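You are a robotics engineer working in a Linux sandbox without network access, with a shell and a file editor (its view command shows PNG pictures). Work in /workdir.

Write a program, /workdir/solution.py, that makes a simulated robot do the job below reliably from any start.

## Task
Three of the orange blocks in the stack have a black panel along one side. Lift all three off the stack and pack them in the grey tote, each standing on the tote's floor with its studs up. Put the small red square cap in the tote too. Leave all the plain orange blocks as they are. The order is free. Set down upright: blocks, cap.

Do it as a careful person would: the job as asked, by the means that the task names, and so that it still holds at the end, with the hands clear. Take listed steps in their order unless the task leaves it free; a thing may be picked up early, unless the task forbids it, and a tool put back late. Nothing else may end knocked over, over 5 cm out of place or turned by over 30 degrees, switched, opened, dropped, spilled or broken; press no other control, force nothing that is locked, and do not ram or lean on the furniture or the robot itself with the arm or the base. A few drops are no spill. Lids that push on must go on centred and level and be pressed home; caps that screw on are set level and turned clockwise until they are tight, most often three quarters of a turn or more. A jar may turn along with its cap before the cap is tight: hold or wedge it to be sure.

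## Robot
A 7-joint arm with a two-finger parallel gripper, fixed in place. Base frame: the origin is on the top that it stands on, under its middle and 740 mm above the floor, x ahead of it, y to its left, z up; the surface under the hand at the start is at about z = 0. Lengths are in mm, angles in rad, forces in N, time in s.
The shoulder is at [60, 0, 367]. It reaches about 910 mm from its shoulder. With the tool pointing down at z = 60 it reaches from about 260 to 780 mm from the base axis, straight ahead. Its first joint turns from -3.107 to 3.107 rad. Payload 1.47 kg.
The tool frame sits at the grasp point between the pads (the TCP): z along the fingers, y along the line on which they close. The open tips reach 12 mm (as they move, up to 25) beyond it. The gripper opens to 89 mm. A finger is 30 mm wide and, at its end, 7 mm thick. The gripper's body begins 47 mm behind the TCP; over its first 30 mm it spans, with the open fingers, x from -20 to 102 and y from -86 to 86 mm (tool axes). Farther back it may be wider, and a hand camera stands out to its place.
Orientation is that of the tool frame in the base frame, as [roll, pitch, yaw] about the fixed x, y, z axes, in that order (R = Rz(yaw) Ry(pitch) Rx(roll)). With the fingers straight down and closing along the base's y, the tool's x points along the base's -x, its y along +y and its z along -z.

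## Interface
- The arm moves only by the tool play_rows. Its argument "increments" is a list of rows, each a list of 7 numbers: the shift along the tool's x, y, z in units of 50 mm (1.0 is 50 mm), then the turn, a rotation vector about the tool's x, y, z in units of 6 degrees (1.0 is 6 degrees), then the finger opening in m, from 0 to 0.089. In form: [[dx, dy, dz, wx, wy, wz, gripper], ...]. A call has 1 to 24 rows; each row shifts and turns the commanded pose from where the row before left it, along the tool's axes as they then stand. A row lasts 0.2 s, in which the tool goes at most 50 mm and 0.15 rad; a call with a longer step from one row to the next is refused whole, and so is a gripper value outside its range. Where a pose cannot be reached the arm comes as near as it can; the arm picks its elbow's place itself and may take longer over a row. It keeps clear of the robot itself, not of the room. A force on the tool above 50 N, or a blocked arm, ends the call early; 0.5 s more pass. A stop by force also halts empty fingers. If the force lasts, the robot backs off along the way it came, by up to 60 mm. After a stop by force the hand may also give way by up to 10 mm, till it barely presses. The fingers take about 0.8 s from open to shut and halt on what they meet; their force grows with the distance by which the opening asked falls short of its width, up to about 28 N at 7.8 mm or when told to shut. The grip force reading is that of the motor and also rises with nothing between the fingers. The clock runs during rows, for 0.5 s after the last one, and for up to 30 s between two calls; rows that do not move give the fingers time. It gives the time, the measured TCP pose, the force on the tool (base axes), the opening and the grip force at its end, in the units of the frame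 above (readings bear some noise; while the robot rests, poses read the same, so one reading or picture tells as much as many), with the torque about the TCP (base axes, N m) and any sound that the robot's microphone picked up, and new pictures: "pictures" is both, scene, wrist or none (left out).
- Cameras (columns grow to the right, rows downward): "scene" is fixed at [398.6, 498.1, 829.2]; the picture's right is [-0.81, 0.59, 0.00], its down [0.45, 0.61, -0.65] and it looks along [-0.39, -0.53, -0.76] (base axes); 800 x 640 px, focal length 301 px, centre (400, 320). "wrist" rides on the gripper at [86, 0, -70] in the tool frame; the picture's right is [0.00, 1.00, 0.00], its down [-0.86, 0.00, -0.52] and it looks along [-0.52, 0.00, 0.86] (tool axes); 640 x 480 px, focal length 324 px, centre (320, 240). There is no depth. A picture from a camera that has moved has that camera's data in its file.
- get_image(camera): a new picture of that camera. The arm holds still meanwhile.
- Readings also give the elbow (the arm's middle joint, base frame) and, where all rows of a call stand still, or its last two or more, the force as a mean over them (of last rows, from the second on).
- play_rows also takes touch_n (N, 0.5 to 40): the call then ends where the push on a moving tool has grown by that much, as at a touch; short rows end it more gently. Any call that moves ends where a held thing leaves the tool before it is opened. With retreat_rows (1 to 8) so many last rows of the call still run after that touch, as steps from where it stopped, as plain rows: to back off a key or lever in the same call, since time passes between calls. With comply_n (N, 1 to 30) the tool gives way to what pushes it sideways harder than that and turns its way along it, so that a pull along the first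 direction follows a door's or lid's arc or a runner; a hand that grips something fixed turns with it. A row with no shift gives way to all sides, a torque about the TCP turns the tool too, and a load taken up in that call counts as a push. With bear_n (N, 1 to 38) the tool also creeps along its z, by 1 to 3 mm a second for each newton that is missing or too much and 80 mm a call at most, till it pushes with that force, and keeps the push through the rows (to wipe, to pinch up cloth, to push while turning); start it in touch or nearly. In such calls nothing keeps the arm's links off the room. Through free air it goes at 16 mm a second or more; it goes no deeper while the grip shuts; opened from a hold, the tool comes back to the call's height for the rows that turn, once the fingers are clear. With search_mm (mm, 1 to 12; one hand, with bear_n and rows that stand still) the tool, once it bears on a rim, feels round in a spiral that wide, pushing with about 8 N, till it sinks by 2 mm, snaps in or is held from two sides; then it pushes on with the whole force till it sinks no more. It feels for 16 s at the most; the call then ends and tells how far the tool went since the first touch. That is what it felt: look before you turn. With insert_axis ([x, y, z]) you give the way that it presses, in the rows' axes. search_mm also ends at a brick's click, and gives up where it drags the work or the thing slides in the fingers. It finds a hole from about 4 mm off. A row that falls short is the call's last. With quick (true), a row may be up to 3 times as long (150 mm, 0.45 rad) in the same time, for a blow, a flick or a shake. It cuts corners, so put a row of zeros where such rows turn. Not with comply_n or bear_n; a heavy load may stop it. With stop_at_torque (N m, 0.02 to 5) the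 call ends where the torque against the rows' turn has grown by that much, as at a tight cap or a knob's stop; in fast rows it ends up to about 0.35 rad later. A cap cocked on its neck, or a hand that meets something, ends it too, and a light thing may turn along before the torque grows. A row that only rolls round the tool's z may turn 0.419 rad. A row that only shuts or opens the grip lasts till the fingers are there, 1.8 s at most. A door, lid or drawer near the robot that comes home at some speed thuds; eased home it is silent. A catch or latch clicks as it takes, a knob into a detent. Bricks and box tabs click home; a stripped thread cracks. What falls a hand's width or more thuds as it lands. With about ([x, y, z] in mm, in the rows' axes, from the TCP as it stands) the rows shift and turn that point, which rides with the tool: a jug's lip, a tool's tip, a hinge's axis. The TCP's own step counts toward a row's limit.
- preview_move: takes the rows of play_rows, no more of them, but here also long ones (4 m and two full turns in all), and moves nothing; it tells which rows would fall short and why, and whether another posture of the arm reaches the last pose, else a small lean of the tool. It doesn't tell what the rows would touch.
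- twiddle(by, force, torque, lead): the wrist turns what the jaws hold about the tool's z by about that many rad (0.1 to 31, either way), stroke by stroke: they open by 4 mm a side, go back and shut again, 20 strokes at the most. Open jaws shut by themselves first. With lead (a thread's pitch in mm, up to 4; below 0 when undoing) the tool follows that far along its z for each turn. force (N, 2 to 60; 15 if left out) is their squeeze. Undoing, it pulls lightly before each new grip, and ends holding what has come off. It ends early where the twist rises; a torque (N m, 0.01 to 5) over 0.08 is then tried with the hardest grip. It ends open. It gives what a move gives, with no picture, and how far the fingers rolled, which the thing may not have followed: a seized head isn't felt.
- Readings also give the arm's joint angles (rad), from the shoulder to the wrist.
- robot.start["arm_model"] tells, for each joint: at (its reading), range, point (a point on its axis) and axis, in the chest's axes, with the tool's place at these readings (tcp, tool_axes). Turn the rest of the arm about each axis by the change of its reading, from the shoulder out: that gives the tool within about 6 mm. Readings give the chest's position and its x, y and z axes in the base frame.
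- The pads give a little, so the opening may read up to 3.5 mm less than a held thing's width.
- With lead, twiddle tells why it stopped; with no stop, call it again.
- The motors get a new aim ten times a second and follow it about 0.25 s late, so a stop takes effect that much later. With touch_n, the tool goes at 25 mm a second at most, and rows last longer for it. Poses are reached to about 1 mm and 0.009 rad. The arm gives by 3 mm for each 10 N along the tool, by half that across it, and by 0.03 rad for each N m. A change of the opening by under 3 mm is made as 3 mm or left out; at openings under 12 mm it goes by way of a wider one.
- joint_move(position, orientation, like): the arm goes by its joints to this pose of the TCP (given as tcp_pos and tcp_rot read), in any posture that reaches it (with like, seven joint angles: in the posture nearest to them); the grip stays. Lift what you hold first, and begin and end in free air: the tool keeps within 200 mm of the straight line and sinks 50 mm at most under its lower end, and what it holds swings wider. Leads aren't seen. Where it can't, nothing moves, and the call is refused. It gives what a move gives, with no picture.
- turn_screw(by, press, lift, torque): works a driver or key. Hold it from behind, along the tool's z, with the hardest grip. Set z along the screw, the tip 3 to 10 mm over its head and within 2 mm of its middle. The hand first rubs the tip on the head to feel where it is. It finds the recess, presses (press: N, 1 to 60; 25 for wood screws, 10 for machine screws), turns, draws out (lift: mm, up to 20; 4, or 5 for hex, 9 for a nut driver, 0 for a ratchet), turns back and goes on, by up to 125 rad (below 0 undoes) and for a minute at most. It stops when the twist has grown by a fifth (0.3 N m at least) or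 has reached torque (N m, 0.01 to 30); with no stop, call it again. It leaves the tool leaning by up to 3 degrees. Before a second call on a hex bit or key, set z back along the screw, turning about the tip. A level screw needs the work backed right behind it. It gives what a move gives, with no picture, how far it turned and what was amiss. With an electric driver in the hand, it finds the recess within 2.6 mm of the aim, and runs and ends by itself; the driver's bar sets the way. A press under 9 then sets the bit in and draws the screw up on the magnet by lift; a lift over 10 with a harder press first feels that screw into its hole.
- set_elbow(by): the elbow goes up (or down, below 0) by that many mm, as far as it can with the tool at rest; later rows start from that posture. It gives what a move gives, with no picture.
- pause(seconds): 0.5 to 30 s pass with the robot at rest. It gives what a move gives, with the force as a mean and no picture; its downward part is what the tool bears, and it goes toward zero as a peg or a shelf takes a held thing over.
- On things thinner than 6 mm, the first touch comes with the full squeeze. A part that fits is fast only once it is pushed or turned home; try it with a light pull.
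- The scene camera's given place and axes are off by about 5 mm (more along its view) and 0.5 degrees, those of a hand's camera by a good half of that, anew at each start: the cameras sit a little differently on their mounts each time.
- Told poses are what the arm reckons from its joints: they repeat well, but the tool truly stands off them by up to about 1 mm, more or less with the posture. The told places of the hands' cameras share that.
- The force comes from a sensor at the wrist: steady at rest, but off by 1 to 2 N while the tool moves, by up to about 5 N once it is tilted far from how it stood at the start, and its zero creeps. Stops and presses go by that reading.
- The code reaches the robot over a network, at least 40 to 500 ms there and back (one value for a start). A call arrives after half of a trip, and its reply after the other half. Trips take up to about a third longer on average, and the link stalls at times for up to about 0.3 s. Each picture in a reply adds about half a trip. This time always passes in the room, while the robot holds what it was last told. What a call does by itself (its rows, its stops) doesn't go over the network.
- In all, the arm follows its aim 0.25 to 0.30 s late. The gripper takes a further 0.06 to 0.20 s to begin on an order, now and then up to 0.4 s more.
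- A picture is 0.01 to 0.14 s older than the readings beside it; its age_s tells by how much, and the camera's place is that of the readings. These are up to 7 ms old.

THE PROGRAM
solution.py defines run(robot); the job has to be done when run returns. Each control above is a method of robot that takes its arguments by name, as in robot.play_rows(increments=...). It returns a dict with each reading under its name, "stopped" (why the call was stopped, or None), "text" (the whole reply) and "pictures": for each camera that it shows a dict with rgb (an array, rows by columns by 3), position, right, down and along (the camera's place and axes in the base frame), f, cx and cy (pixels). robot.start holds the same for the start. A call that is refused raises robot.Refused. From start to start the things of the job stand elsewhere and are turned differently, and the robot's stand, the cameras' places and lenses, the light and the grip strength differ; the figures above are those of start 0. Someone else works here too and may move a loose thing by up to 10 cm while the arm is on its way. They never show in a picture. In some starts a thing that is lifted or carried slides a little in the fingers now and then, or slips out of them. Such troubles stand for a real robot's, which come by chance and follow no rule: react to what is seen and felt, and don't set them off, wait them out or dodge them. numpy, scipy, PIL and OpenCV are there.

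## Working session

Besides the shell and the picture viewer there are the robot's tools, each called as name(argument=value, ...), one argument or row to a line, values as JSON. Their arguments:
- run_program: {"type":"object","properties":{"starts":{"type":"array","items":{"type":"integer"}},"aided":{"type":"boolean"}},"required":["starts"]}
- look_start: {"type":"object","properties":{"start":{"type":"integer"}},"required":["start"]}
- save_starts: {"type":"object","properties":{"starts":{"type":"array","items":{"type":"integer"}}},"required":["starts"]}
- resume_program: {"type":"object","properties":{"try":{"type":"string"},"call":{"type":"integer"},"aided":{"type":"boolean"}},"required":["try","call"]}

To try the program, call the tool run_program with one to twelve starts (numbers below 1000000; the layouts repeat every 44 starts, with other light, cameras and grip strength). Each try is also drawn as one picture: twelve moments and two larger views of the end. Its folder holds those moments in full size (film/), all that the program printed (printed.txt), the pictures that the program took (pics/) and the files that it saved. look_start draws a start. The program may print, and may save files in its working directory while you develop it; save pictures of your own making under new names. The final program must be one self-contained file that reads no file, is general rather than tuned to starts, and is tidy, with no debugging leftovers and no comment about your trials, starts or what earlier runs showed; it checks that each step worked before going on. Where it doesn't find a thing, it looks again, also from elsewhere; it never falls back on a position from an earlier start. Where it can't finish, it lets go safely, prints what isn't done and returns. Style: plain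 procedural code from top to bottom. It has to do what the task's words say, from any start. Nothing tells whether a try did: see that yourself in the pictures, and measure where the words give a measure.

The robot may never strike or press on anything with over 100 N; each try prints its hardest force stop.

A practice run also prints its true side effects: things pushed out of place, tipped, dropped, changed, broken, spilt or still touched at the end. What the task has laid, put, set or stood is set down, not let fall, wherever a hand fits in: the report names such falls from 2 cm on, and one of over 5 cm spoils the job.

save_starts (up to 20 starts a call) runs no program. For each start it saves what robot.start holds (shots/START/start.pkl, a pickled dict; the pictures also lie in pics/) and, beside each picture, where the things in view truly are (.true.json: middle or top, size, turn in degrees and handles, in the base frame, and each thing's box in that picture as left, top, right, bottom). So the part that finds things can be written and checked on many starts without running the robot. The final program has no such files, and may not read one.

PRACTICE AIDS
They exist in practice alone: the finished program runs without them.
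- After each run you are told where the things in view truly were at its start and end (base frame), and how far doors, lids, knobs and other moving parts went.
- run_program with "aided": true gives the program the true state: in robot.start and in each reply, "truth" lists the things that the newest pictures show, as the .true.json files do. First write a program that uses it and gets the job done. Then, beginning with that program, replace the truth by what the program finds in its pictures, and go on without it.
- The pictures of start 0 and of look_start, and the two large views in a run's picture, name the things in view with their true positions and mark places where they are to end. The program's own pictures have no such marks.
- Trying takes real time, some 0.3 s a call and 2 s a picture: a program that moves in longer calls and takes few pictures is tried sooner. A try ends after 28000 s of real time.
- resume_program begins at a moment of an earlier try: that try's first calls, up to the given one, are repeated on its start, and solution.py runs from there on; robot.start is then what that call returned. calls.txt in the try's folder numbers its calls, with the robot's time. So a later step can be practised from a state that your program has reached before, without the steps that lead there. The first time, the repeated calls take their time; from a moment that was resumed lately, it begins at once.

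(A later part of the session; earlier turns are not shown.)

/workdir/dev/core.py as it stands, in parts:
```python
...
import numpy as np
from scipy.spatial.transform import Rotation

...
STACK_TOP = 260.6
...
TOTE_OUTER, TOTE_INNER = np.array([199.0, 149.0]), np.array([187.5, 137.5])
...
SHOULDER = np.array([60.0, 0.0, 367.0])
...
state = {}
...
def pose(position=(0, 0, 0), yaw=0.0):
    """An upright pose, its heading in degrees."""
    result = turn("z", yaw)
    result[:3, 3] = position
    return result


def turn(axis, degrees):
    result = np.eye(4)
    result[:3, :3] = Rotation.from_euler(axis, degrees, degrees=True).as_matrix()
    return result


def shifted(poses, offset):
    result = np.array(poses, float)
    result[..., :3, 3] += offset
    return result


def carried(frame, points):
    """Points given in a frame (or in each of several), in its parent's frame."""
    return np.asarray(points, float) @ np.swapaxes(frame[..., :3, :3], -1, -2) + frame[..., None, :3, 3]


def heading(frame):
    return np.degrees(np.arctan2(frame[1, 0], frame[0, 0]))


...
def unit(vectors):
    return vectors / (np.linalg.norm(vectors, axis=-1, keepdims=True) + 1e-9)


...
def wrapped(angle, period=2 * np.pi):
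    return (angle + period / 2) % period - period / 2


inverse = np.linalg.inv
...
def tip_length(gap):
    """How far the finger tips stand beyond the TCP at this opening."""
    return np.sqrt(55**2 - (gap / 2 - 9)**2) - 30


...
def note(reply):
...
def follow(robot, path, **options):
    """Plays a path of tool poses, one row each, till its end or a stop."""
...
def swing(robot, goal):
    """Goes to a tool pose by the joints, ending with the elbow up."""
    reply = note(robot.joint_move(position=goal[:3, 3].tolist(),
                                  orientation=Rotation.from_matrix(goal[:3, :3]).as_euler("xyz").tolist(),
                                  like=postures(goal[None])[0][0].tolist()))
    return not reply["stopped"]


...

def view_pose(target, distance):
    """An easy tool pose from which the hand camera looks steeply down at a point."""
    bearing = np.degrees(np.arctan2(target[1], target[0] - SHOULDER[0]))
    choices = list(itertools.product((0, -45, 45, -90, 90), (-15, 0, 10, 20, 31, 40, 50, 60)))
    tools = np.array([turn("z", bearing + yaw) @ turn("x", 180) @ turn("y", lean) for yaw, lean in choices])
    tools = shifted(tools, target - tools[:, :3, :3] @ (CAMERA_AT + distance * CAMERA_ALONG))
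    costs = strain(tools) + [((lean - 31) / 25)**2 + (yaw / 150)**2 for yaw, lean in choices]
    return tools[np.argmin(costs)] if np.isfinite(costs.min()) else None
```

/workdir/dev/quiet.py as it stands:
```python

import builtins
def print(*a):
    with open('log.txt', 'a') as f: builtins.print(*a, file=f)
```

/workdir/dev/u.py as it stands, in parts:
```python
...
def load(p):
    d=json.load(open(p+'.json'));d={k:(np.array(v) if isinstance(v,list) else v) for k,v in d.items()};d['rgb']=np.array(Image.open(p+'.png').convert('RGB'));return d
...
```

run_program(
  starts=[2,3,5,7,8,10,11,14,17,18,24,27],
  aided=true,
)

```text
start 2: the program ran to its end; ended at 187 s after 91 calls; force stops 0; side effects: none; picture: runs/008_start2/film.png
truly, at the start (base frame, mm): star block middle [707.0, -333.0, 222.0], turned 87.0 degrees; crate top [347.0, 181.0, 4.0], turned -92.0 degrees; star block middle [502.0, -323.0, 222.0], turned 87.0 degrees; star block middle [498.0, -426.0, 222.0], turned 87.0 degrees; cap marker middle [284.0, -138.0, 47.0], turned -122.0 degrees; grey tote middle [347.0, 181.0, 90.0], turned -92.0 degrees
truly, at the end (base frame, mm): star block middle [285.0, 121.0, 68.0], turned -2.0 degrees; star block middle [342.0, 294.0, 68.0], turned 88.0 degrees; star block middle [406.0, 116.0, 68.0], turned 178.0 degrees; cap marker middle [392.0, 291.0, 153.0], turned -2.0 degrees; grey tote middle [347.0, 181.0, 90.0], turned -92.0 degrees

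start 3: the program ran to its end; ended at 221 s after 93 calls; force stops 0; side effects: none; picture: runs/008_start3/film.png
truly, at the start (base frame, mm): star block middle [707.0, -333.0, 222.0], turned 87.0 degrees; crate top [621.0, 174.0, 4.0], turned 139.0 degrees; star block middle [502.0, -323.0, 222.0], turned 87.0 degrees; star block middle [498.0, -426.0, 222.0], turned 87.0 degrees; cap marker middle [235.0, -150.0, 47.0], turned 180.0 degrees; block middle [503.0, -323.0, 121.0], turned 87.0 degrees; block middle [498.0, -426.0, 121.0], turned 87.0 degrees; block middle [707.0, -332.0, 121.0], turned 87.0 degrees; block middle [703.0, -436.0, 222.0], turned 87.0 degrees; block middle [493.0, -529.0, 222.0], turned 87.0 degrees
truly, at the end (base frame, mm): star block middle [531.0, 241.0, 68.0], turned -41.0 degrees; crate top [621.0, 174.0, 4.0], turned 139.0 degrees; star block middle [627.0, 86.0, 68.0], turned -131.0 degrees; star block middle [708.0, 181.0, 68.0], turned -131.0 degrees; cap marker middle [565.0, 277.0, 153.0], turned -132.0 degrees; grey tote middle [621.0, 174.0, 90.0], turned 139.0 degrees

start 5: the program ran to its end; ended at 180 s after 86 calls; force stops 0; side effects: star blockb2 tipped; picture: runs/008_start5/film.png
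truly, at the start (base frame, mm): star block middle [807.0, -333.0, 222.0], turned 87.0 degrees; crate top [503.0, 358.0, 4.0], turned -77.0 degrees; star block middle [602.0, -323.0, 222.0], turned 87.0 degrees; star block middle [598.0, -426.0, 222.0], turned 87.0 degrees; cap marker middle [278.0, -35.0, 47.0], turned -59.0 degrees; block middle [603.0, -323.0, 121.0], turned 87.0 degrees
truly, at the end (base frame, mm): star block middle [471.0, 466.0, 68.0], turned -77.0 degrees; crate top [503.0, 358.0, 4.0], turned -77.0 degrees; star block middle [711.0, 7.0, 51.0], turned -118.0 degrees; star block middle [455.0, 282.0, 68.0], turned 13.0 degrees; cap marker middle [518.0, 477.0, 153.0], turned -77.0 degrees; grey tote middle [503.0, 358.0, 90.0], turned -77.0 degrees
truly, parts that move: match timer power switch turns from -10 (shut) to 10 (open) degrees: -10 at the start, -10 to -10 on the way, -10 at the end

start 7: the program ran to its end; ended at 195 s after 90 calls; force stops 0; side effects: none; picture: runs/008_start7/film.png
truly, at the start (base frame, mm): star block middle [683.0, 456.0, 222.0], turned 177.0 degrees; crate top [254.0, 390.0, 4.0], turned 135.0 degrees; star block middle [673.0, 252.0, 222.0], turned 177.0 degrees; star block middle [776.0, 247.0, 222.0], turned 177.0 degrees; cap marker middle [473.0, -283.0, 47.0], turned -80.0 degrees
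truly, at the end (base frame, mm): star block middle [343.0, 314.0, 68.0], turned 136.0 degrees; star block middle [178.0, 481.0, 68.0], turned 135.0 degrees; star block middle [262.0, 396.0, 68.0], turned 135.0 degrees; cap marker middle [309.0, 277.0, 153.0], turned -45.0 degrees; grey tote middle [254.0, 390.0, 90.0], turned 135.0 degrees

start 8: the program crashed; ended at 165 s after 81 calls; force stops 0; side effects: marker red is still touched; picture: runs/008_start8/film.png
truly, at the start (base frame, mm): star block middle [807.0, -333.0, 222.0], turned 87.0 degrees; crate top [586.0, 216.0, 4.0], turned -1.0 degrees; star block middle [602.0, -323.0, 222.0], turned 87.0 degrees; star block middle [598.0, -426.0, 222.0], turned 87.0 degrees; cap marker middle [251.0, -89.0, 47.0], turned 105.0 degrees; grey tote middle [586.0, 216.0, 90.0], turned -1.0 degrees
truly, at the end (base frame, mm): star block middle [648.0, 153.0, 68.0], turned 89.0 degrees; star block middle [476.0, 208.0, 68.0], turned -1.0 degrees; star block middle [649.0, 277.0, 68.0], turned 89.0 degrees; cap marker middle [597.0, 153.0, 278.0], turned -91.0 degrees; grey tote middle [586.0, 216.0, 90.0], turned -1.0 degrees
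Traceback (most recent call last):
  File "solution.py", line 412, in run
    mv('capcarry', arc(state['tool'], shifted(goal @ grip, UP * 125))); swing(robot, shifted(goal @ grip, UP * 125)); snap('cap_hover', held=grip)
                                                                        ~~~~~^^^^^^^^^^^^^^^^^^^^^^^^^^^^^^^^^^^^^^^
  File "solution.py", line 278, in swing
    reply = note(robot.joint_move(position=goal[:3, 3].tolist(),
                 ~~~~~~~~~~~~~~~~^^^^^^^^^^^^^^^^^^^^^^^^^^^^^^^
Refused: it found no way there; nothing moved

start 10: the program ran to its end; ended at 212 s after 92 calls; force stops 0; side effects: none; picture: runs/008_start10/film.png
truly, at the start (base frame, mm): star block middle [594.0, 123.0, 222.0], turned 132.0 degrees; crate top [245.0, 432.0, 4.0], turned 179.0 degrees; star block middle [442.0, -15.0, 222.0], turned 132.0 degrees; star block middle [512.0, -91.0, 222.0], turned 132.0 degrees; cap marker middle [211.0, -293.0, 47.0], turned 138.0 degrees; grey tote middle [245.0, 432.0, 90.0], turned 179.0 degrees
truly, at the end (base frame, mm): star block middle [134.0, 425.0, 68.0], turned 180.0 degrees; crate top [245.0, 432.0, 4.0], turned 179.0 degrees; star block middle [305.0, 370.0, 68.0], turned -91.0 degrees; star block middle [307.0, 493.0, 68.0], turned -91.0 degrees; cap marker middle [132.0, 476.0, 153.0], turned 179.0 degrees; grey tote middle [245.0, 432.0, 90.0], turned 179.0 degrees

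start 11: the program ran to its end; ended at 205 s after 90 calls; force stops 0; side effects: none; picture: runs/008_start11/film.png
truly, at the start (base frame, mm): star block middle [806.0, -19.0, 222.0], turned 132.0 degrees; crate top [399.0, 242.0, 4.0], turned -158.0 degrees; star block middle [654.0, -156.0, 222.0], turned 132.0 degrees; star block middle [724.0, -232.0, 222.0], turned 132.0 degrees; cap marker middle [242.0, -320.0, 47.0], turned -100.0 degrees; block middle [654.0, -156.0, 121.0], turned 132.0 degrees; grey tote middle [399.0, 242.0, 90.0], turned -158.0 degrees
truly, at the end (base frame, mm): star block middle [299.0, 192.0, 68.0], turned 23.0 degrees; crate top [399.0, 242.0, 4.0], turned -158.0 degrees; star block middle [481.0, 207.0, 68.0], turned -69.0 degrees; star block middle [434.0, 321.0, 68.0], turned 112.0 degrees; cap marker middle [287.0, -287.0, 47.0], turned -91.0 degrees; grey tote middle [399.0, 242.0, 90.0], turned -158.0 degrees

start 14: the program ran to its end; ended at 186 s after 91 calls; force stops 0; side effects: none; picture: runs/008_start14/film.png
truly, at the start (base frame, mm): star block middle [144.0, 583.0, 222.0], turned -93.0 degrees; crate top [452.0, 123.0, 4.0], turned -21.0 degrees; star block middle [348.0, 573.0, 222.0], turned -93.0 degrees; star block middle [353.0, 676.0, 222.0], turned -93.0 degrees; cap marker middle [833.0, 272.0, 47.0], turned 12.0 degrees; grey tote middle [452.0, 123.0, 90.0], turned -21.0 degrees
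truly, at the end (base frame, mm): star block middle [553.0, 75.0, 68.0], turned -21.0 degrees; crate top [452.0, 123.0, 4.0], turned -21.0 degrees; star block middle [416.0, 201.0, 68.0], turned 69.0 degrees; star block middle [372.0, 86.0, 68.0], turned 69.0 degrees; cap marker middle [420.0, 70.0, 153.0], turned 69.0 degrees; grey tote middle [452.0, 123.0, 90.0], turned -21.0 degrees

start 17: the program ran to its end; ended at 211 s after 92 calls; force stops 0; side effects: none; picture: runs/008_start17/film.png
truly, at the start (base frame, mm): star block middle [633.0, 606.0, 222.0], turned 177.0 degrees; crate top [96.0, 430.0, 4.0], turned 93.0 degrees; star block middle [623.0, 402.0, 222.0], turned 177.0 degrees; star block middle [726.0, 397.0, 222.0], turned 177.0 degrees; cap marker middle [320.0, -65.0, 47.0], turned -72.0 degrees; grey tote middle [96.0, 430.0, 90.0], turned 93.0 degrees
truly, at the end (base frame, mm): star block middle [37.0, 366.0, 68.0], turned 4.0 degrees; crate top [96.0, 430.0, 4.0], turned 93.0 degrees; star block middle [161.0, 372.0, 68.0], turned 3.0 degrees; star block middle [80.0, 544.0, 68.0], turned -87.0 degrees; cap marker middle [36.0, 417.0, 153.0], turned 93.0 degrees; grey tote middle [96.0, 430.0, 90.0], turned 93.0 degrees

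start 18: the program ran to its end; ended at 177 s after 80 calls; force stops 0; side effects: star blockf2 tipped; star blockb2 tipped; star blockf2 was dropped, not set down; star blockb2 was dropped, not set down; star block was let fall 21 cm into its place; star block was let fall 20 cm into its place; picture: runs/008_start18/film.png
truly, at the start (base frame, mm): star block middle [94.0, 533.0, 222.0], turned -93.0 degrees; crate top [425.0, -161.0, 4.0], turned -36.0 degrees; star block middle [298.0, 523.0, 222.0], turned -93.0 degrees; star block middle [303.0, 626.0, 222.0], turned -93.0 degrees; cap marker middle [749.0, 303.0, 47.0], turned -14.0 degrees; grey tote middle [425.0, -161.0, 90.0], turned -36.0 degrees
truly, at the end (base frame, mm): star block middle [87.0, 367.0, 51.0], turned 103.0 degrees; crate top [425.0, -161.0, 4.0], turned -36.0 degrees; star block middle [325.0, 349.0, 51.0], turned 89.0 degrees; star block middle [411.0, -75.0, 68.0], turned 55.0 degrees; cap marker middle [754.0, 226.0, 47.0], turned -47.0 degrees; grey tote middle [425.0, -161.0, 90.0], turned -36.0 degrees

start 24: the program ran to its end; ended at 183 s after 91 calls; force stops 0; side effects: none; picture: runs/008_start24/film.png
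truly, at the start (base frame, mm): star block middle [807.0, -333.0, 222.0], turned 87.0 degrees; crate top [703.0, 148.0, 4.0], turned 88.0 degrees; star block middle [602.0, -323.0, 222.0], turned 87.0 degrees; star block middle [598.0, -426.0, 222.0], turned 87.0 degrees; cap marker middle [217.0, -414.0, 47.0], turned -60.0 degrees
truly, at the end (base frame, mm): star block middle [709.0, 30.0, 68.0], turned 88.0 degrees; star block middle [712.0, 146.0, 68.0], turned 88.0 degrees; star block middle [716.0, 265.0, 68.0], turned 88.0 degrees; cap marker middle [657.0, 32.0, 153.0], turned 178.0 degrees; grey tote middle [703.0, 148.0, 90.0], turned 88.0 degrees

start 27: the program ran to its end; ended at 224 s after 95 calls; force stops 0; side effects: none; picture: runs/008_start27/film.png
truly, at the start (base frame, mm): star block middle [806.0, -333.0, 222.0], turned 87.0 degrees; crate top [541.0, 91.0, 4.0], turned 62.0 degrees; star block middle [602.0, -323.0, 222.0], turned 87.0 degrees; star block middle [597.0, -426.0, 222.0], turned 87.0 degrees; cap marker middle [297.0, -331.0, 47.0], turned 30.0 degrees; block middle [593.0, -529.0, 222.0], turned 87.0 degrees; block middle [602.0, -323.0, 121.0], turned 87.0 degrees; block middle [597.0, -427.0, 121.0], turned 87.0 degrees; block middle [587.0, -632.0, 222.0], turned 87.0 degrees
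truly, at the end (base frame, mm): star block middle [456.0, 66.0, 68.0], turned -28.0 degrees; crate top [541.0, 91.0, 4.0], turned 62.0 degrees; star block middle [585.0, 197.0, 68.0], turned -118.0 degrees; star block middle [564.0, 9.0, 68.0], turned -28.0 degrees; cap marker middle [482.0, 112.0, 153.0], turned 152.0 degrees; grey tote middle [541.0, 91.0, 90.0], turned 62.0 degrees
```

```bash
cd /workdir; for d in runs/008_*; do echo $d; grep -E "MOVED|LOST|held thing|STOP (out|up|carry|lift|down|capdown|caplift|capcarry)" $d/log.txt | cut -c1-130;  awk '/^(lifted|hover|set) /{ if ($4<52.2) print}' $d/log.txt; done; grep cap runs/008_start18/log.txt | cut -c1-100; grep cap runs/008_start11/log.txt | cut -c1-100; grep -h cap_hover runs/008*/log.txt
```

```text
runs/008_start10
runs/008_start11
  STOP capcarry 183.1 [355.7, -256.0, 320.5] 0.0 stopped in row 7: the held thing left the tool; the commanded pose is now the mea
hover 89.9 gap 51.6 27.7 off [-0. -0. -6.] yaw -0 tilt 1
set 101.0 gap 50.0 25.8 off [ -1.   1. -11.] yaw 0 tilt 0
hover 139.7 gap 51.1 28.2 off [-1.  1. -8.] yaw -0 tilt 1
set 150.9 gap 51.1 27.7 off [-1.  2. -7.] yaw 0 tilt 0
runs/008_start14
runs/008_start17
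runs/008_start18
  STOP out 22.1 [38.6, 441.3, 322.5] 10.8 stopped in row 6: the held thing left the tool; the commanded pose is now the measured o
LOST
  STOP out 58.6 [342.3, 409.5, 322.8] 23.1 stopped in row 6: the held thing left the tool; the commanded pose is now the measured 
LOST
  STOP capcarry 155.0 [718.2, 187.1, 320.2] 0.0 stopped in row 15: the held thing left the tool; the commanded pose is now the mea
hover 35.0 gap 0.0 23.1 off [ 237.  695. -233.] yaw -41 tilt 90
lifted 56.5 gap 51.3 27.5 off [-1.  0. -9.] yaw 0 tilt 1
hover 72.8 gap 0.0 18.8 off [ 442. -291. -232.] yaw 35 tilt 90
runs/008_start2
runs/008_start24
hover 27.1 gap 49.5 27.1 off [-2. -0. -8.] yaw 0 tilt 2
set 37.2 gap 49.5 27.6 off [-2.  0. -9.] yaw -0 tilt 2
hover 71.0 gap 51.9 28.5 off [ 1.  1. -6.] yaw -0 tilt 1
set 81.5 gap 51.9 27.5 off [ 0.  1. -6.] yaw 0 tilt 0
runs/008_start27
runs/008_start3
hover 35.3 gap 51.1 27.4 off [ 0. -1. -8.] yaw -0 tilt 1
set 46.5 gap 51.1 28.0 off [ 0. -1. -8.] yaw -0 tilt 1
hover 87.6 gap 49.6 22.4 off [ -1.   2. -13.] yaw 0 tilt 1
set 98.7 gap 49.6 22.3 off [ -0.   2. -13.] yaw -0 tilt 0
runs/008_start5
  STOP carry 77.2 [629.4, -16.9, 401.6] 0.0 stopped in row 10: the held thing left the tool; the commanded pose is now the measure
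LOST
hover 35.2 gap 47.2 27.8 off [ -6.   0. -13.] yaw -0 tilt 5
set 45.2 gap 47.2 27.3 off [ -5.   1. -13.] yaw -1 tilt 5
hover 80.5 gap 0.0 22.7 off [ 173.   68. -215.] yaw -0 tilt 0
hover 113.0 gap 52.1 25.4 off [-0.  1. -4.] yaw -0 tilt 0
set 123.6 gap 52.1 24.7 off [-1.  0. -5.] yaw 0 tilt 0
runs/008_start7
runs/008_start8
capview 134.5 gap 88.9 0.0 
capnear 141.4 gap 40.0 0.0 
cap_gripped 147.8 gap 7.9 27.9 off [-0. -0.  0.] yaw 0 tilt 0
cap_lifted 151.5 gap 7.9 28.3 off [-0. -1.  1.] yaw 0 tilt 0
  STOP capcarry 155.0 [718.2, 187.1, 320.2] 0.0 stopped in row 15: the held thing left the tool; the
cap_hover 160.6 gap 0.0 21.6 off [  50.  444. -231.] yaw -11 tilt 0
cap_set 167.4 gap 0.0 21.9 off [  50.  445. -102.] yaw -11 tilt 0
cap_released 172.1 gap 29.9 0.1 off [  49.  446. -222.] yaw -11 tilt 0
cap_tote 177.1 gap 88.9 0.1 
capview 164.7 gap 88.8 0.1 
capnear 170.0 gap 40.4 0.0 
cap_gripped 176.8 gap 8.0 28.2 off [-0.  1.  1.] yaw -1 tilt 0
cap_lifted 180.8 gap 8.0 27.6 off [1. 1. 1.] yaw 0 tilt 0
  STOP capcarry 183.1 [355.7, -256.0, 320.5] 0.0 stopped in row 7: the held thing left the tool; the
cap_hover 187.2 gap 0.0 20.2 off [-490.  189. -230.] yaw -23 tilt 0
cap_set 194.4 gap 0.0 20.7 off [-490.  188. -101.] yaw -23 tilt 0
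cap_released 199.6 gap 30.0 0.0 off [-489.  192. -222.] yaw -23 tilt 0
cap_tote 204.7 gap 88.8 0.0 
cap_hover 193.3 gap 8.1 28.2 off [0. 1. 1.] yaw 0 tilt 0
cap_hover 187.2 gap 0.0 20.2 off [-490.  189. -230.] yaw -23 tilt 0
cap_hover 168.5 gap 8.0 27.4 off [-1.  1. -1.] yaw -0 tilt 0
cap_hover 191.7 gap 8.1 26.1 off [ 1. -1. -0.] yaw 0 tilt 0
cap_hover 160.6 gap 0.0 21.6 off [  50.  444. -231.] yaw -11 tilt 0
cap_hover 170.4 gap 8.1 26.4 off [-0.  1.  0.] yaw -0 tilt 0
cap_hover 166.7 gap 7.9 27.6 off [ 1. -0. -1.] yaw -0 tilt 0
cap_hover 206.4 gap 8.0 27.8 off [ 0. -0.  2.] yaw -0 tilt 1
cap_hover 201.6 gap 8.0 27.4 off [  0.  -1. -11.] yaw 0 tilt 1
cap_hover 163.3 gap 7.9 28.5 off [-0.  1. -1.] yaw -0 tilt 0
cap_hover 176.8 gap 8.0 27.4 off [ 1. -2.  0.] yaw 0 tilt 0
```

```bash
cd /workdir
cat > dev/data.py <<'E'
import pickle,glob,numpy as np
from PIL import Image
def logs(pat='runs/00[78]_*'):
    for d in sorted(glob.glob('/workdir/'+pat)):
        yield int(d.split('start')[1]),pickle.load(open(d+'/log.pkl','rb'))
def sheet(ims,cols,w,out='/tmp/a.png'):
    ims=[Image.fromarray(i) for i in ims]
    h=int(w*ims[0].height/ims[0].width);W=Image.new('RGB',(cols*w,h*((len(ims)+cols-1)//cols)))
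    for i,im in enumerate(ims):W.paste(im.resize((w,h),Image.LANCZOS),((i%cols)*w,(i//cols)*h))
    W.save(out)
E
cd dev; python3 -c "
from data import *
import glob
o=[]
for s,L in logs():
    if s in (1,6,10,5,14):
        h=[r for t,r,g in L if t=='hover'];c=[r for t,r,g in L if t=='cap_hover']
        o+=[x['pictures']['wrist']['rgb'] for x in (h[0],h[2],c[0])]
o.append(np.array(Image.open(sorted(glob.glob('/workdir/runs/005_start4/pics/*wrist.png'))[-1]).convert('RGB')))
sheet(o,4,400)"
```

```text
(no output)
```

View /tmp/a.png

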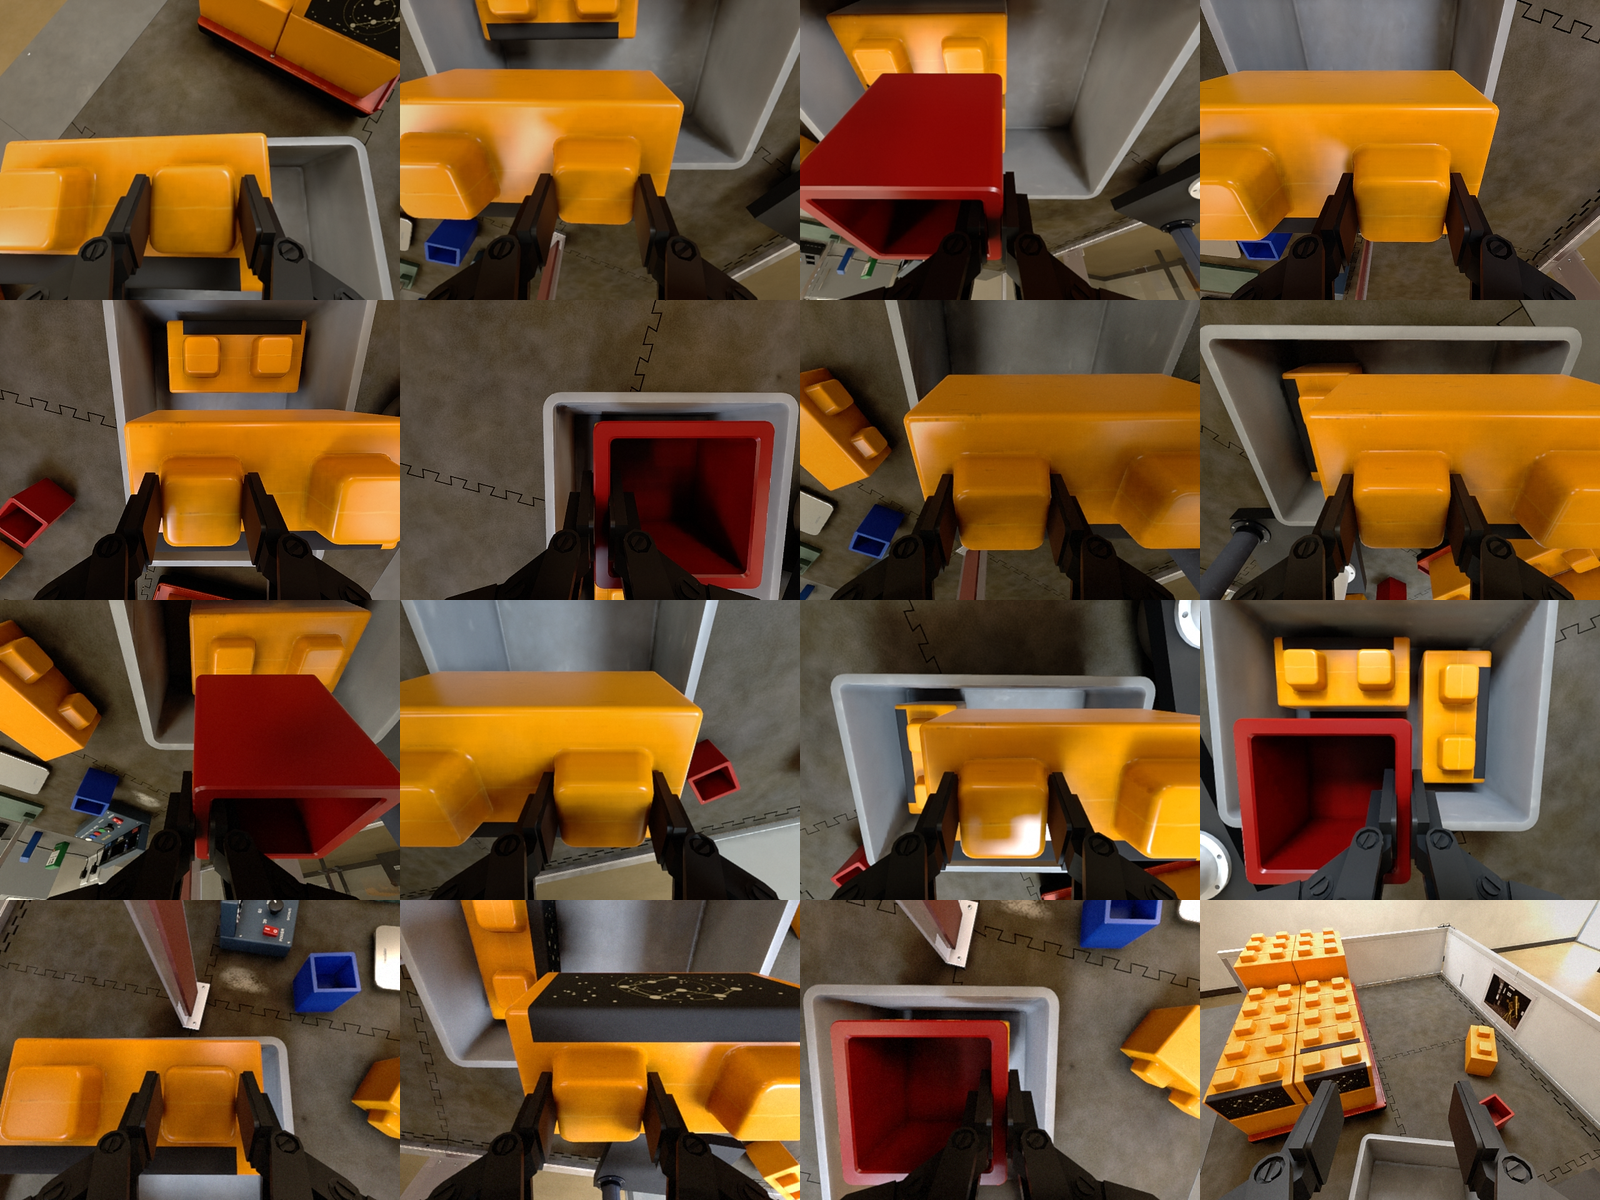

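```bash
cd /workdir; cat > dev/vision.py <<'E'


# ---------------------------------------------------------------- pictures

def camera_matrix(picture):
    lens = np.array([[picture["f"], 0, picture["cx"] - 0.5], [0, picture["f"], picture["cy"] - 0.5], [0, 0, 1]])
    return lens @ np.array([picture["right"], picture["down"], picture["along"]])


def project(picture, points):
    seen = (points - picture["position"]) @ camera_matrix(picture).T
    return seen[..., :2] / np.maximum(seen[..., 2:], 1)


def rays(picture, columns, rows):
    pixels = np.stack([columns, rows, np.ones_like(rows)], axis=-1)
    return unit(pixels @ inverse(camera_matrix(picture)).T)


def pierce(origin, directions, box):
    """Where rays enter and leave a box; those that miss it leave before they enter."""
    frame, half = box
    slowness = 1 / (frame[:3, :3].T @ directions.T + 1e-9)
    middle = ((frame[:3, 3] - origin) @ frame[:3, :3])[:, None] * slowness
    spread = np.abs(slowness) * np.array(half)[:, None]
    return (middle - spread).max(axis=0), (middle + spread).min(axis=0)


def depth(origin, directions, boxes):
    """How far rays go till they meet one of the boxes."""
    nearest = np.full(len(directions), np.inf)
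    for box in boxes:
        enter, leave = pierce(origin, directions, box)
        nearest = np.where((leave > np.maximum(enter, 0)) & (enter < nearest), enter, nearest)
    return nearest


def grown(boxes, margin):
    return [(frame, np.add(half, margin)) for frame, half in boxes]


def corners(box):
    return carried(box[0], np.array(list(itertools.product((-1, 1), repeat=3))) * box[1])


def covered(picture, boxes):
    """Which pixels the boxes cover."""
    mask = np.zeros(picture["rgb"].shape[:2], np.uint8)
    for box in boxes:
        outline = np.clip(project(picture, corners(box)), -2e4, 2e4)
        cv2.fillConvexPoly(mask, cv2.convexHull(outline.astype(np.int32)), 1)
    return mask > 0


def finger_boxes(tool, gap):
    boxes = []
    for side in (-1, 1):
        boxes.append((tool @ pose((0, side * (gap / 2 + 6), tip_length(gap) - 20)), (19, 11, 24)))
        boxes.append((tool @ pose((0, side * (gap / 2 + 10), tip_length(gap) - 50)), (19, 18, 16)))
        boxes.append((tool @ pose((0, side * 42, -48)), (19, 42, 14)))
    return boxes


def develop(picture):
    """Adds colour layers to a picture just taken; they are NaN where the fingers are."""
    rgb = cv2.GaussianBlur(np.asarray(picture["rgb"], np.float32), (0, 0), 0.7)
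    red, green, blue = np.moveaxis(rgb, 2, 0)
    chroma = red - blue
    hue = (green - blue) / np.maximum(chroma, 1)
    vivid = np.maximum(np.minimum((chroma / (red + 1) - 0.66) / 0.12, (chroma - 55) / 25), (chroma - 115) / 30)
    glare = np.minimum((red - 238) / 8, (chroma - 22) / 10)
    layers = {"orange": np.minimum(np.maximum(vivid, glare), (hue - 0.27) / 0.08),
              "red": np.minimum(np.minimum((0.66 - green / (red + 1)) / 0.1, (red - green - 14) / 8),
                                (0.22 - (green - blue) / np.maximum(red - np.minimum(green, blue), 1)) / 0.08)}
    layers = {name: np.clip(0.5 + layer / 2, 0, 1) for name, layer in layers.items()}
    layers["pale"] = 4 * np.log(rgb.min(axis=2) + 15)
    layers["warm"] = (red + green - blue) / 60
    fingers = covered(picture, finger_boxes(state["tool"], state["gap"]))
    return {**picture, **{name: np.where(fingers, np.nan, layer) for name, layer in layers.items()}}


# ---------------------------------------------------------------- flat patterns

# A pattern is a list of patches: (layer, what, sign, x, y, half length, half width).
# `what` is the layer's "level" or its slope along "x" or "y".
RIM = [patch for side in (-1, 1) for half, sign in ((TOTE_OUTER, -side), (TOTE_INNER, side))
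       for patch in (("pale", "x", sign, side * half[0], 0, 0, 125), ("pale", "y", sign, 0, side * half[1], 175, 0))]
PANEL_TOP = [("orange", "level", -1, -36, 40, 36, 5), ("orange", "level", -1, 36, 40, 36, 5),
             ("orange", "level", 1, -94, 39, 2, 6), ("orange", "level", 1, 94, 39, 2, 6),
             ("orange", "level", 1, 0, 20, 92, 5), ("orange", "level", 1, 0, -15, 92, 28)]
TOP_EDGES = [("warm", "y", -1, -38, 29.5, 36, 0), ("warm", "y", -1, 38, 29.5, 36, 0),
             ("warm", "x", 1, -99.5, 0, 0, 44), ("warm", "x", -1, 99.5, 0, 0, 44), ("warm", "y", 1, 0, -49.5, 92, 0)]


def plan_views(picture, frame, reach, cell, layer):
    """A layer redrawn on a frame's x-y plane, as its level and its two slopes."""
    corner = carried(frame, [(-reach * cell, -reach * cell, 0)])[0] - picture["position"]
    warp = camera_matrix(picture) @ np.column_stack([cell * frame[:3, 0], cell * frame[:3, 1], corner])
    flat = cv2.warpPerspective(picture[layer], warp, (2 * reach + 1,) * 2,
                               flags=cv2.INTER_LINEAR | cv2.WARP_INVERSE_MAP, borderValue=np.nan)
    if layer == "orange":
        return {"level": 2 * flat - 1}
    along_y, along_x = np.gradient(cv2.GaussianBlur(flat, (5, 5), 0.8))
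    return {"x": along_x / (np.abs(along_x) + 0.25), "y": along_y / (np.abs(along_y) + 0.25)}


def patch_scores(pictures, pattern, frame, span, cell):
    """For shifts of up to `span` cells: how well each patch fits, and how much of it is seen."""
    cells = np.round(np.array([patch[3:] for patch in pattern]) / cell).astype(int)
    reach = span + (np.abs(cells[:, :2]) + cells[:, 2:]).max() + 4
    views = [plan_views(picture, frame, reach, cell, pattern[0][0]) for picture in pictures]
    sums = {what: [cv2.integral(sum(part(view[what]) for view in views).astype(np.float32))
                   for part in (np.nan_to_num, np.isfinite)] for what in views[0]}
    fits, seen = [], []
    for (_, what, sign, *_), (x, y, dx, dy) in zip(pattern, cells):
        left, right, top, bottom = (slice(reach + edge - span, reach + edge + span + 1)
                                    for edge in (x - dx, x + dx + 1, y - dy, y + dy + 1))
        total, count = ((table[bottom, right] - table[bottom, left] - table[top, right] + table[top, left])
                        / ((2 * dx + 1) * (2 * dy + 1)) for table in sums[what])
        fits.append(sign * total)
        seen.append(count)
    return np.array(fits), np.array(seen)


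def matches(pictures, pattern, around, span, yaws, cell, count=1):
    """The poses in the plane of `around` where a pattern fits best, the best first."""
    found, span = [], int(span / cell)
    for yaw in yaws:
        frame = around @ turn("z", yaw)
        score = patch_scores(pictures, pattern, frame, span, cell)[0].mean(axis=0)
        for _ in range(count):
            row, column = np.unravel_index(np.argmax(score), score.shape)
            found.append((score[row, column], frame @ pose(((column - span) * cell, (row - span) * cell, 0))))
            cv2.circle(score, (int(column), int(row)), int(70 / cell), -1, -1)
    return sorted(found, key=lambda match: -match[0])


def refine(pictures, pattern, guess):
    guess = matches(pictures, pattern, guess, 14, np.arange(-4, 4.1, 1), 2)[0][1]
    return matches(pictures, pattern, guess, 3, np.arange(-0.75, 0.8, 0.25), 0.5)[0][1]


def agreement(pictures, pattern, frame):
    """How well each patch of a pattern fits at a pose; NaN for those hardly seen."""
    fits, seen = (part[:, 0, 0] for part in patch_scores(pictures, pattern, frame, 0, 2))
    return np.where(seen > 0.2, fits / np.maximum(seen, 0.2), np.nan)
E
cat > dev/lib.py <<'E'
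import sys,os
D=os.path.dirname(os.path.abspath(__file__))
for f in ('core','vision','shapes','main'):
    if os.path.exists(f'{D}/{f}.py'): exec(compile(open(f'{D}/{f}.py').read(),f,'exec'))
from data import *
def truth(T,name):
    if name=='tote':return [pose(t['top'][:2]+[180],t['yaw']) for t in T if t['name']=='crate']
    if name=='block':return [pose(t['centre'][:2]+[t['centre'][2]+38.3],t['yaw']-90) for t in T if t['name']=='star block']
    return [pose(t['centre'][:2]+[t['centre'][2]+47],t['yaw']) for t in T if t['name']=='cap marker']
def pic(r,c='wrist'):
    note(r);return develop(r['pictures'][c])
np.set_printoptions(precision=2,suppress=True,linewidth=200)
E
cd dev; cat > t1.py <<'E'
from lib import *
import json,time
for s,L in logs():
    T0=json.load(open(f'../shots/{s}/pics/000_scene.true.json'))['things'];tote=truth(T0,'tote')[0];B=truth(T0,'block');k=0;o=f'{s}'
    for t,r,g in L[:1]+[l for l in L if l[0]=='stack']:
        p=pic(r);R=np.array([p['right'],p['down']])
        tr,pat=(tote,RIM) if t=='tote' else (B[k],TOP_EDGES);k+=t=='stack'
        e=refine([p],pat,tr@pose((5,-6,0),2));a=agreement([p],pat,e)
        o+=f" | {(R@(e[:3,3]-tr[:3,3])).round(1)} {wrapped(heading(e)-heading(tr),180):.1f} {np.nanmin(a):.2f} {np.nanmean(a):.2f}"
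        if t=='stack':o+=f' {np.nanmin(agreement([p],PANEL_TOP,e)):.1f}'
    print(o)
E
time python3 t1.py
```

```text
0 | [-1.8  0.2] -0.5 0.56 0.75 | [-1.1  2.2] 0.2 0.77 0.83 0.3 | [-1.4  2.3] 0.2 0.70 0.83 1.0 | [-0.8  2.1] 0.0 0.76 0.82 1.0
1 | [-3.8 -0.1] -0.2 0.56 0.73 | [-4.2  1.6] 0.5 0.69 0.79 -0.2 | [-4.1  0.6] 0.2 0.41 0.76 1.0 | [-3.5  1.9] 0.2 0.64 0.78 1.0
4 | [ 1. -4.] -0.2 -0.23 0.47 | [-6.6  1.4] 0.2 0.01 0.57 0.3 | [-1.3  5.2] 0.2 0.09 0.62 1.0 | [-6.1  2. ] 0.0 0.12 0.55 -0.2
6 | [2.8 0.7] -0.3 0.54 0.75 | [-0. -0.] 0.7 0.76 0.82 -0.2 | [ 0.1 -0.1] 0.5 0.73 0.83 1.0 | [ 0.1 -0.1] 0.5 0.75 0.82 1.0
10 | [1.3 0.6] 0.0 0.31 0.70 | [0.9 0.6] 0.8 0.75 0.82 0.4 | [ 0.6 -0.6] 0.5 0.66 0.82 1.0 | [0.8 0.6] 0.5 0.70 0.81 1.0
11 | [2.1 1.6] 0.0 0.41 0.71 | [-1.   2.5] 0.8 0.46 0.74 0.4 | [0.4 2.1] 0.8 0.48 0.77 1.0 | [0.8 2.7] 0.5 0.56 0.75 1.0
14 | [ 2.5 -0.3] -0.5 0.40 0.71 | [-0.1 -0.5] 0.5 0.68 0.79 -0.1 | [ 0.3 -0.7] 0.2 0.67 0.81 1.0 | [ 0.1 -0.1] 0.5 0.67 0.79 1.0
17 | [ 1.7 -2.4] -1.0 0.60 0.73 | [ 1.1 -0.3] 0.2 0.77 0.83 0.0 | [ 1.3 -0.9] 0.2 0.70 0.83 1.0 | [ 1.3 -1. ] 0.0 0.77 0.83 1.0
18 | [-3.1 -3.9] 0.0 0.46 0.60 | [-3.   0.5] -0.2 0.32 0.65 -0.2 | [ 3.7 -1.5] -0.2 0.35 0.68 1.0 | [ 3.  -0.4] -0.5 0.31 0.63 0.5
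2 | [1.2 0.8] 0.0 0.54 0.74 | [-0.9  1.5] 0.5 0.69 0.80 0.3 | [-0.8  0.5] 0.5 0.49 0.79 1.0 | [-0.8  1.4] 0.2 0.71 0.81 1.0
24 | [-0.6 -1.7] 0.2 0.58 0.73 | [-1.8 -0.4] 0.5 0.70 0.80 0.3 | [-1.6 -0.9] 0.5 0.65 0.81 1.0 | [-1.4 -0.2] 0.2 0.69 0.79 1.0
27 | [-0.1  5. ] -0.2 -0.07 0.57 | [-1.1  2.6] 0.0 0.57 0.75 1.0 | [-0.4  3.6] 0.0 0.69 0.82 1.0 | [-0.6  3.5] -0.2 0.60 0.77 1.0
3 | [3.8 2.3] 0.0 0.65 0.74 | [2.3 2.8] 0.5 0.77 0.82 0.1 | [2.5 2. ] 0.2 0.74 0.83 1.0 | [2.3 2.6] 0.2 0.75 0.83 1.0
5 | [-3.4 -3.3] -0.5 0.18 0.67 | [-2.8 -0.5] 0.8 0.38 0.69 -0.3 | [-2.5 -1.5] 0.2 0.43 0.76 1.0 | [-2.  -1.1] 0.2 0.34 0.69 1.0
7 | [0.2 1.6] 0.0 0.48 0.72 | [-1.7  1.2] 0.2 0.63 0.77 -0.1 | [-0.9  1.8] 0.0 0.56 0.79 1.0 | [-1.7  1.5] 0.0 0.60 0.76 1.0
8 | [ 0.2 -1.4] 0.8 0.58 0.74 | [-1.6  0.1] 0.8 0.62 0.79 0.4 | [-1.5 -0.8] 0.5 0.61 0.82 1.0 | [-1.5  0.5] 0.5 0.71 0.81 1.0
real	0m3.895s
user	0m4.255s
sys	0m0.234s
```

```bash
cd /workdir; python3 - <<'E'
s=open('dev/core.py').read()
s=s.replace('def view_pose(target, distance):','def view_pose(target, distance, twist=0):')
s=s.replace('(0, -45, 45, -90, 90), (-15','(0, -45, 45, -90, 90, -135, 135), (-15').replace('(yaw / 150)**2','((yaw - twist) / 100)**2')
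open('dev/core.py','w').write(s)
s=open('dev/vision.py').read()
s=s[:s.index('def refine(')]+'''def edge_marks(picture, pattern, frame, width):
    """Where a pattern's edges show within `width` of a pose.

    Gives a row for each spot in view: its ray in camera axes, the axis across the edge,
    the edge's place on that axis, and whether there is a clear edge at all.
    """
    steps = np.arange(-width - 3, width + 3.1, 0.5)
    marks = []
    for layer, what, sign, x, y, dx, dy in pattern:
        axis = "xy".index(what)
        spots = np.linspace((x - dx, y - dy, 0), (x + dx, y + dy, 0), int((dx + dy) / 4))
        lines = carried(frame, spots[:, None] + steps[:, None] * np.eye(3)[axis])
        pixels = project(picture, lines).astype(np.float32)
        values = cv2.remap(picture[layer], pixels, None, cv2.INTER_LINEAR, borderValue=np.nan)
        slopes = sign * ndimage.gaussian_filter1d(values, 2, axis=1, order=1, mode="nearest")[:, 6:-6]
        for slope, row in zip(slopes, pixels[:, 6:-6]):
            if np.isfinite(slope).all():
                column, line = row[np.argmax(slope)] + 0.5
                marks.append((column - picture["cx"], line - picture["cy"], picture["f"],
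                              axis, (x, y)[axis], slope.max() > 0.03))
    return np.array(marks).reshape(-1, 6)


def edge_errors(camera, marks, frame):
    """How far the marks lie off the edges of a pattern at a pose."""
    local = inverse(frame) @ camera
    directions = marks[:, :3] @ local[:3, :3].T
    spots = local[:3, 3] - directions * local[2, 3] / directions[:, 2:]
    return np.where(marks[:, 3] == 0, spots[:, 0], spots[:, 1]) - marks[:, 4]


def fit_edges(pictures, pattern, frame, mount_play=(1e-3, 1e-3)):
    """Refines a pattern's pose in its plane, and the camera's mounting within (mm, degrees).

    Gives the pose, the share of the visible edges that fit it, and the mounting's change.
    """
    mount = np.eye(4)
    play = np.array([30, 30, 10, *np.repeat(mount_play, 3)])
    for width in (11, 6, 4):
        marks = [edge_marks(remounted(picture, mount), pattern, frame, width) for picture in pictures]
        clear = [rows[rows[:, 5] > 0] for rows in marks]

        def unpack(change):
            return frame @ pose((*change[:2], 0), change[2]), nudge(change[3:])

        def errors(change):
            new_frame, new_mount = unpack(change)
            return np.concatenate([edge_errors(picture["camera"] @ new_mount, rows, new_frame)
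                                   for picture, rows in zip(pictures, clear)] + [change / play])

        result = least_squares(errors, np.zeros(9), loss="cauchy", f_scale=width / 4, x_scale=play, max_nfev=30)
        frame, mount = unpack(result.x)
    return frame, np.sum(np.abs(result.fun[:-9]) < 2) / max(sum(map(len, marks)), 40), mount
'''
s=s.replace('''def camera_matrix(picture):''','''def remounted(picture, mount):
    return {**picture, "camera": picture["camera"] @ mount}


def camera_matrix(picture):''').replace('np.array([picture["right"], picture["down"], picture["along"]])','picture["camera"][:3, :3].T').replace('picture["position"]','picture["camera"][:3, 3]')
s=s.replace('''    fingers = covered(''','''    camera = np.eye(4)
    camera[:3] = np.column_stack([picture[key] for key in ("right", "down", "along", "position")])
    picture = {**picture, "camera": camera @ state["mount"]}
    fingers = covered(''')
open('dev/vision.py','w').write(s)
s=open('dev/core.py').read()
s=s.replace('from scipy.spatial','from scipy import ndimage\nfrom scipy.optimize import least_squares\nfrom scipy.spatial')
s=s.replace('def shifted(','''def nudge(change):
    """The pose made of a shift and a rotation vector in degrees."""
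    result = np.eye(4)
    result[:3, :3] = cv2.Rodrigues(np.radians(change[3:]))[0]
    result[:3, 3] = change[:3]
    return result


def shifted(''',1)
open('dev/core.py','w').write(s)
E
echo "state['mount']=np.eye(4)" >> dev/lib.py
cat > dev/sweep.py <<'E'

import pickle
def run(robot):
    note(robot.start); state['opening'] = 89; log = []
    T = robot.start['truth']
    def snap(tag):
        r = follow(robot, [state['tool']], pictures='wrist'); log.append((tag, r, None)); print(tag, r['clock'], r['joint angles'])
    for b in (-90, -45, 0, 45, 90):
        swing(robot, view_pose(np.array([60 + 520 * np.cos(np.radians(b)), 520 * np.sin(np.radians(b)), 0]), 790)); snap('sweep')
    c = min([np.array(t['centre'][:2] + [STACK_TOP]) for t in T if t['name'] == 'star block'], key=lambda c: np.linalg.norm(c - SHOULDER))
    for d, tw in ((380, 0), (210, -90), (210, 90)):
        swing(robot, view_pose(c, d, tw)); snap('calib')
    pickle.dump(log, open('log.pkl', 'wb'))
    g = robot.get_image(camera='wrist'); print(g.keys(), g['text'])
    p = robot.start['pictures']['scene']['position']; b = np.degrees(np.arctan2(p[1], p[0] - 500))
    swing(robot, pose((500, 0, 520), 0) @ turn('x', 180))
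    swing(robot, pose((500, 0, 600), b) @ turn('x', 180) @ turn('y', 100)); snap('cam')
E
cat dev/core.py dev/quiet.py dev/sweep.py > solution.py
```

```text
(no output)
```

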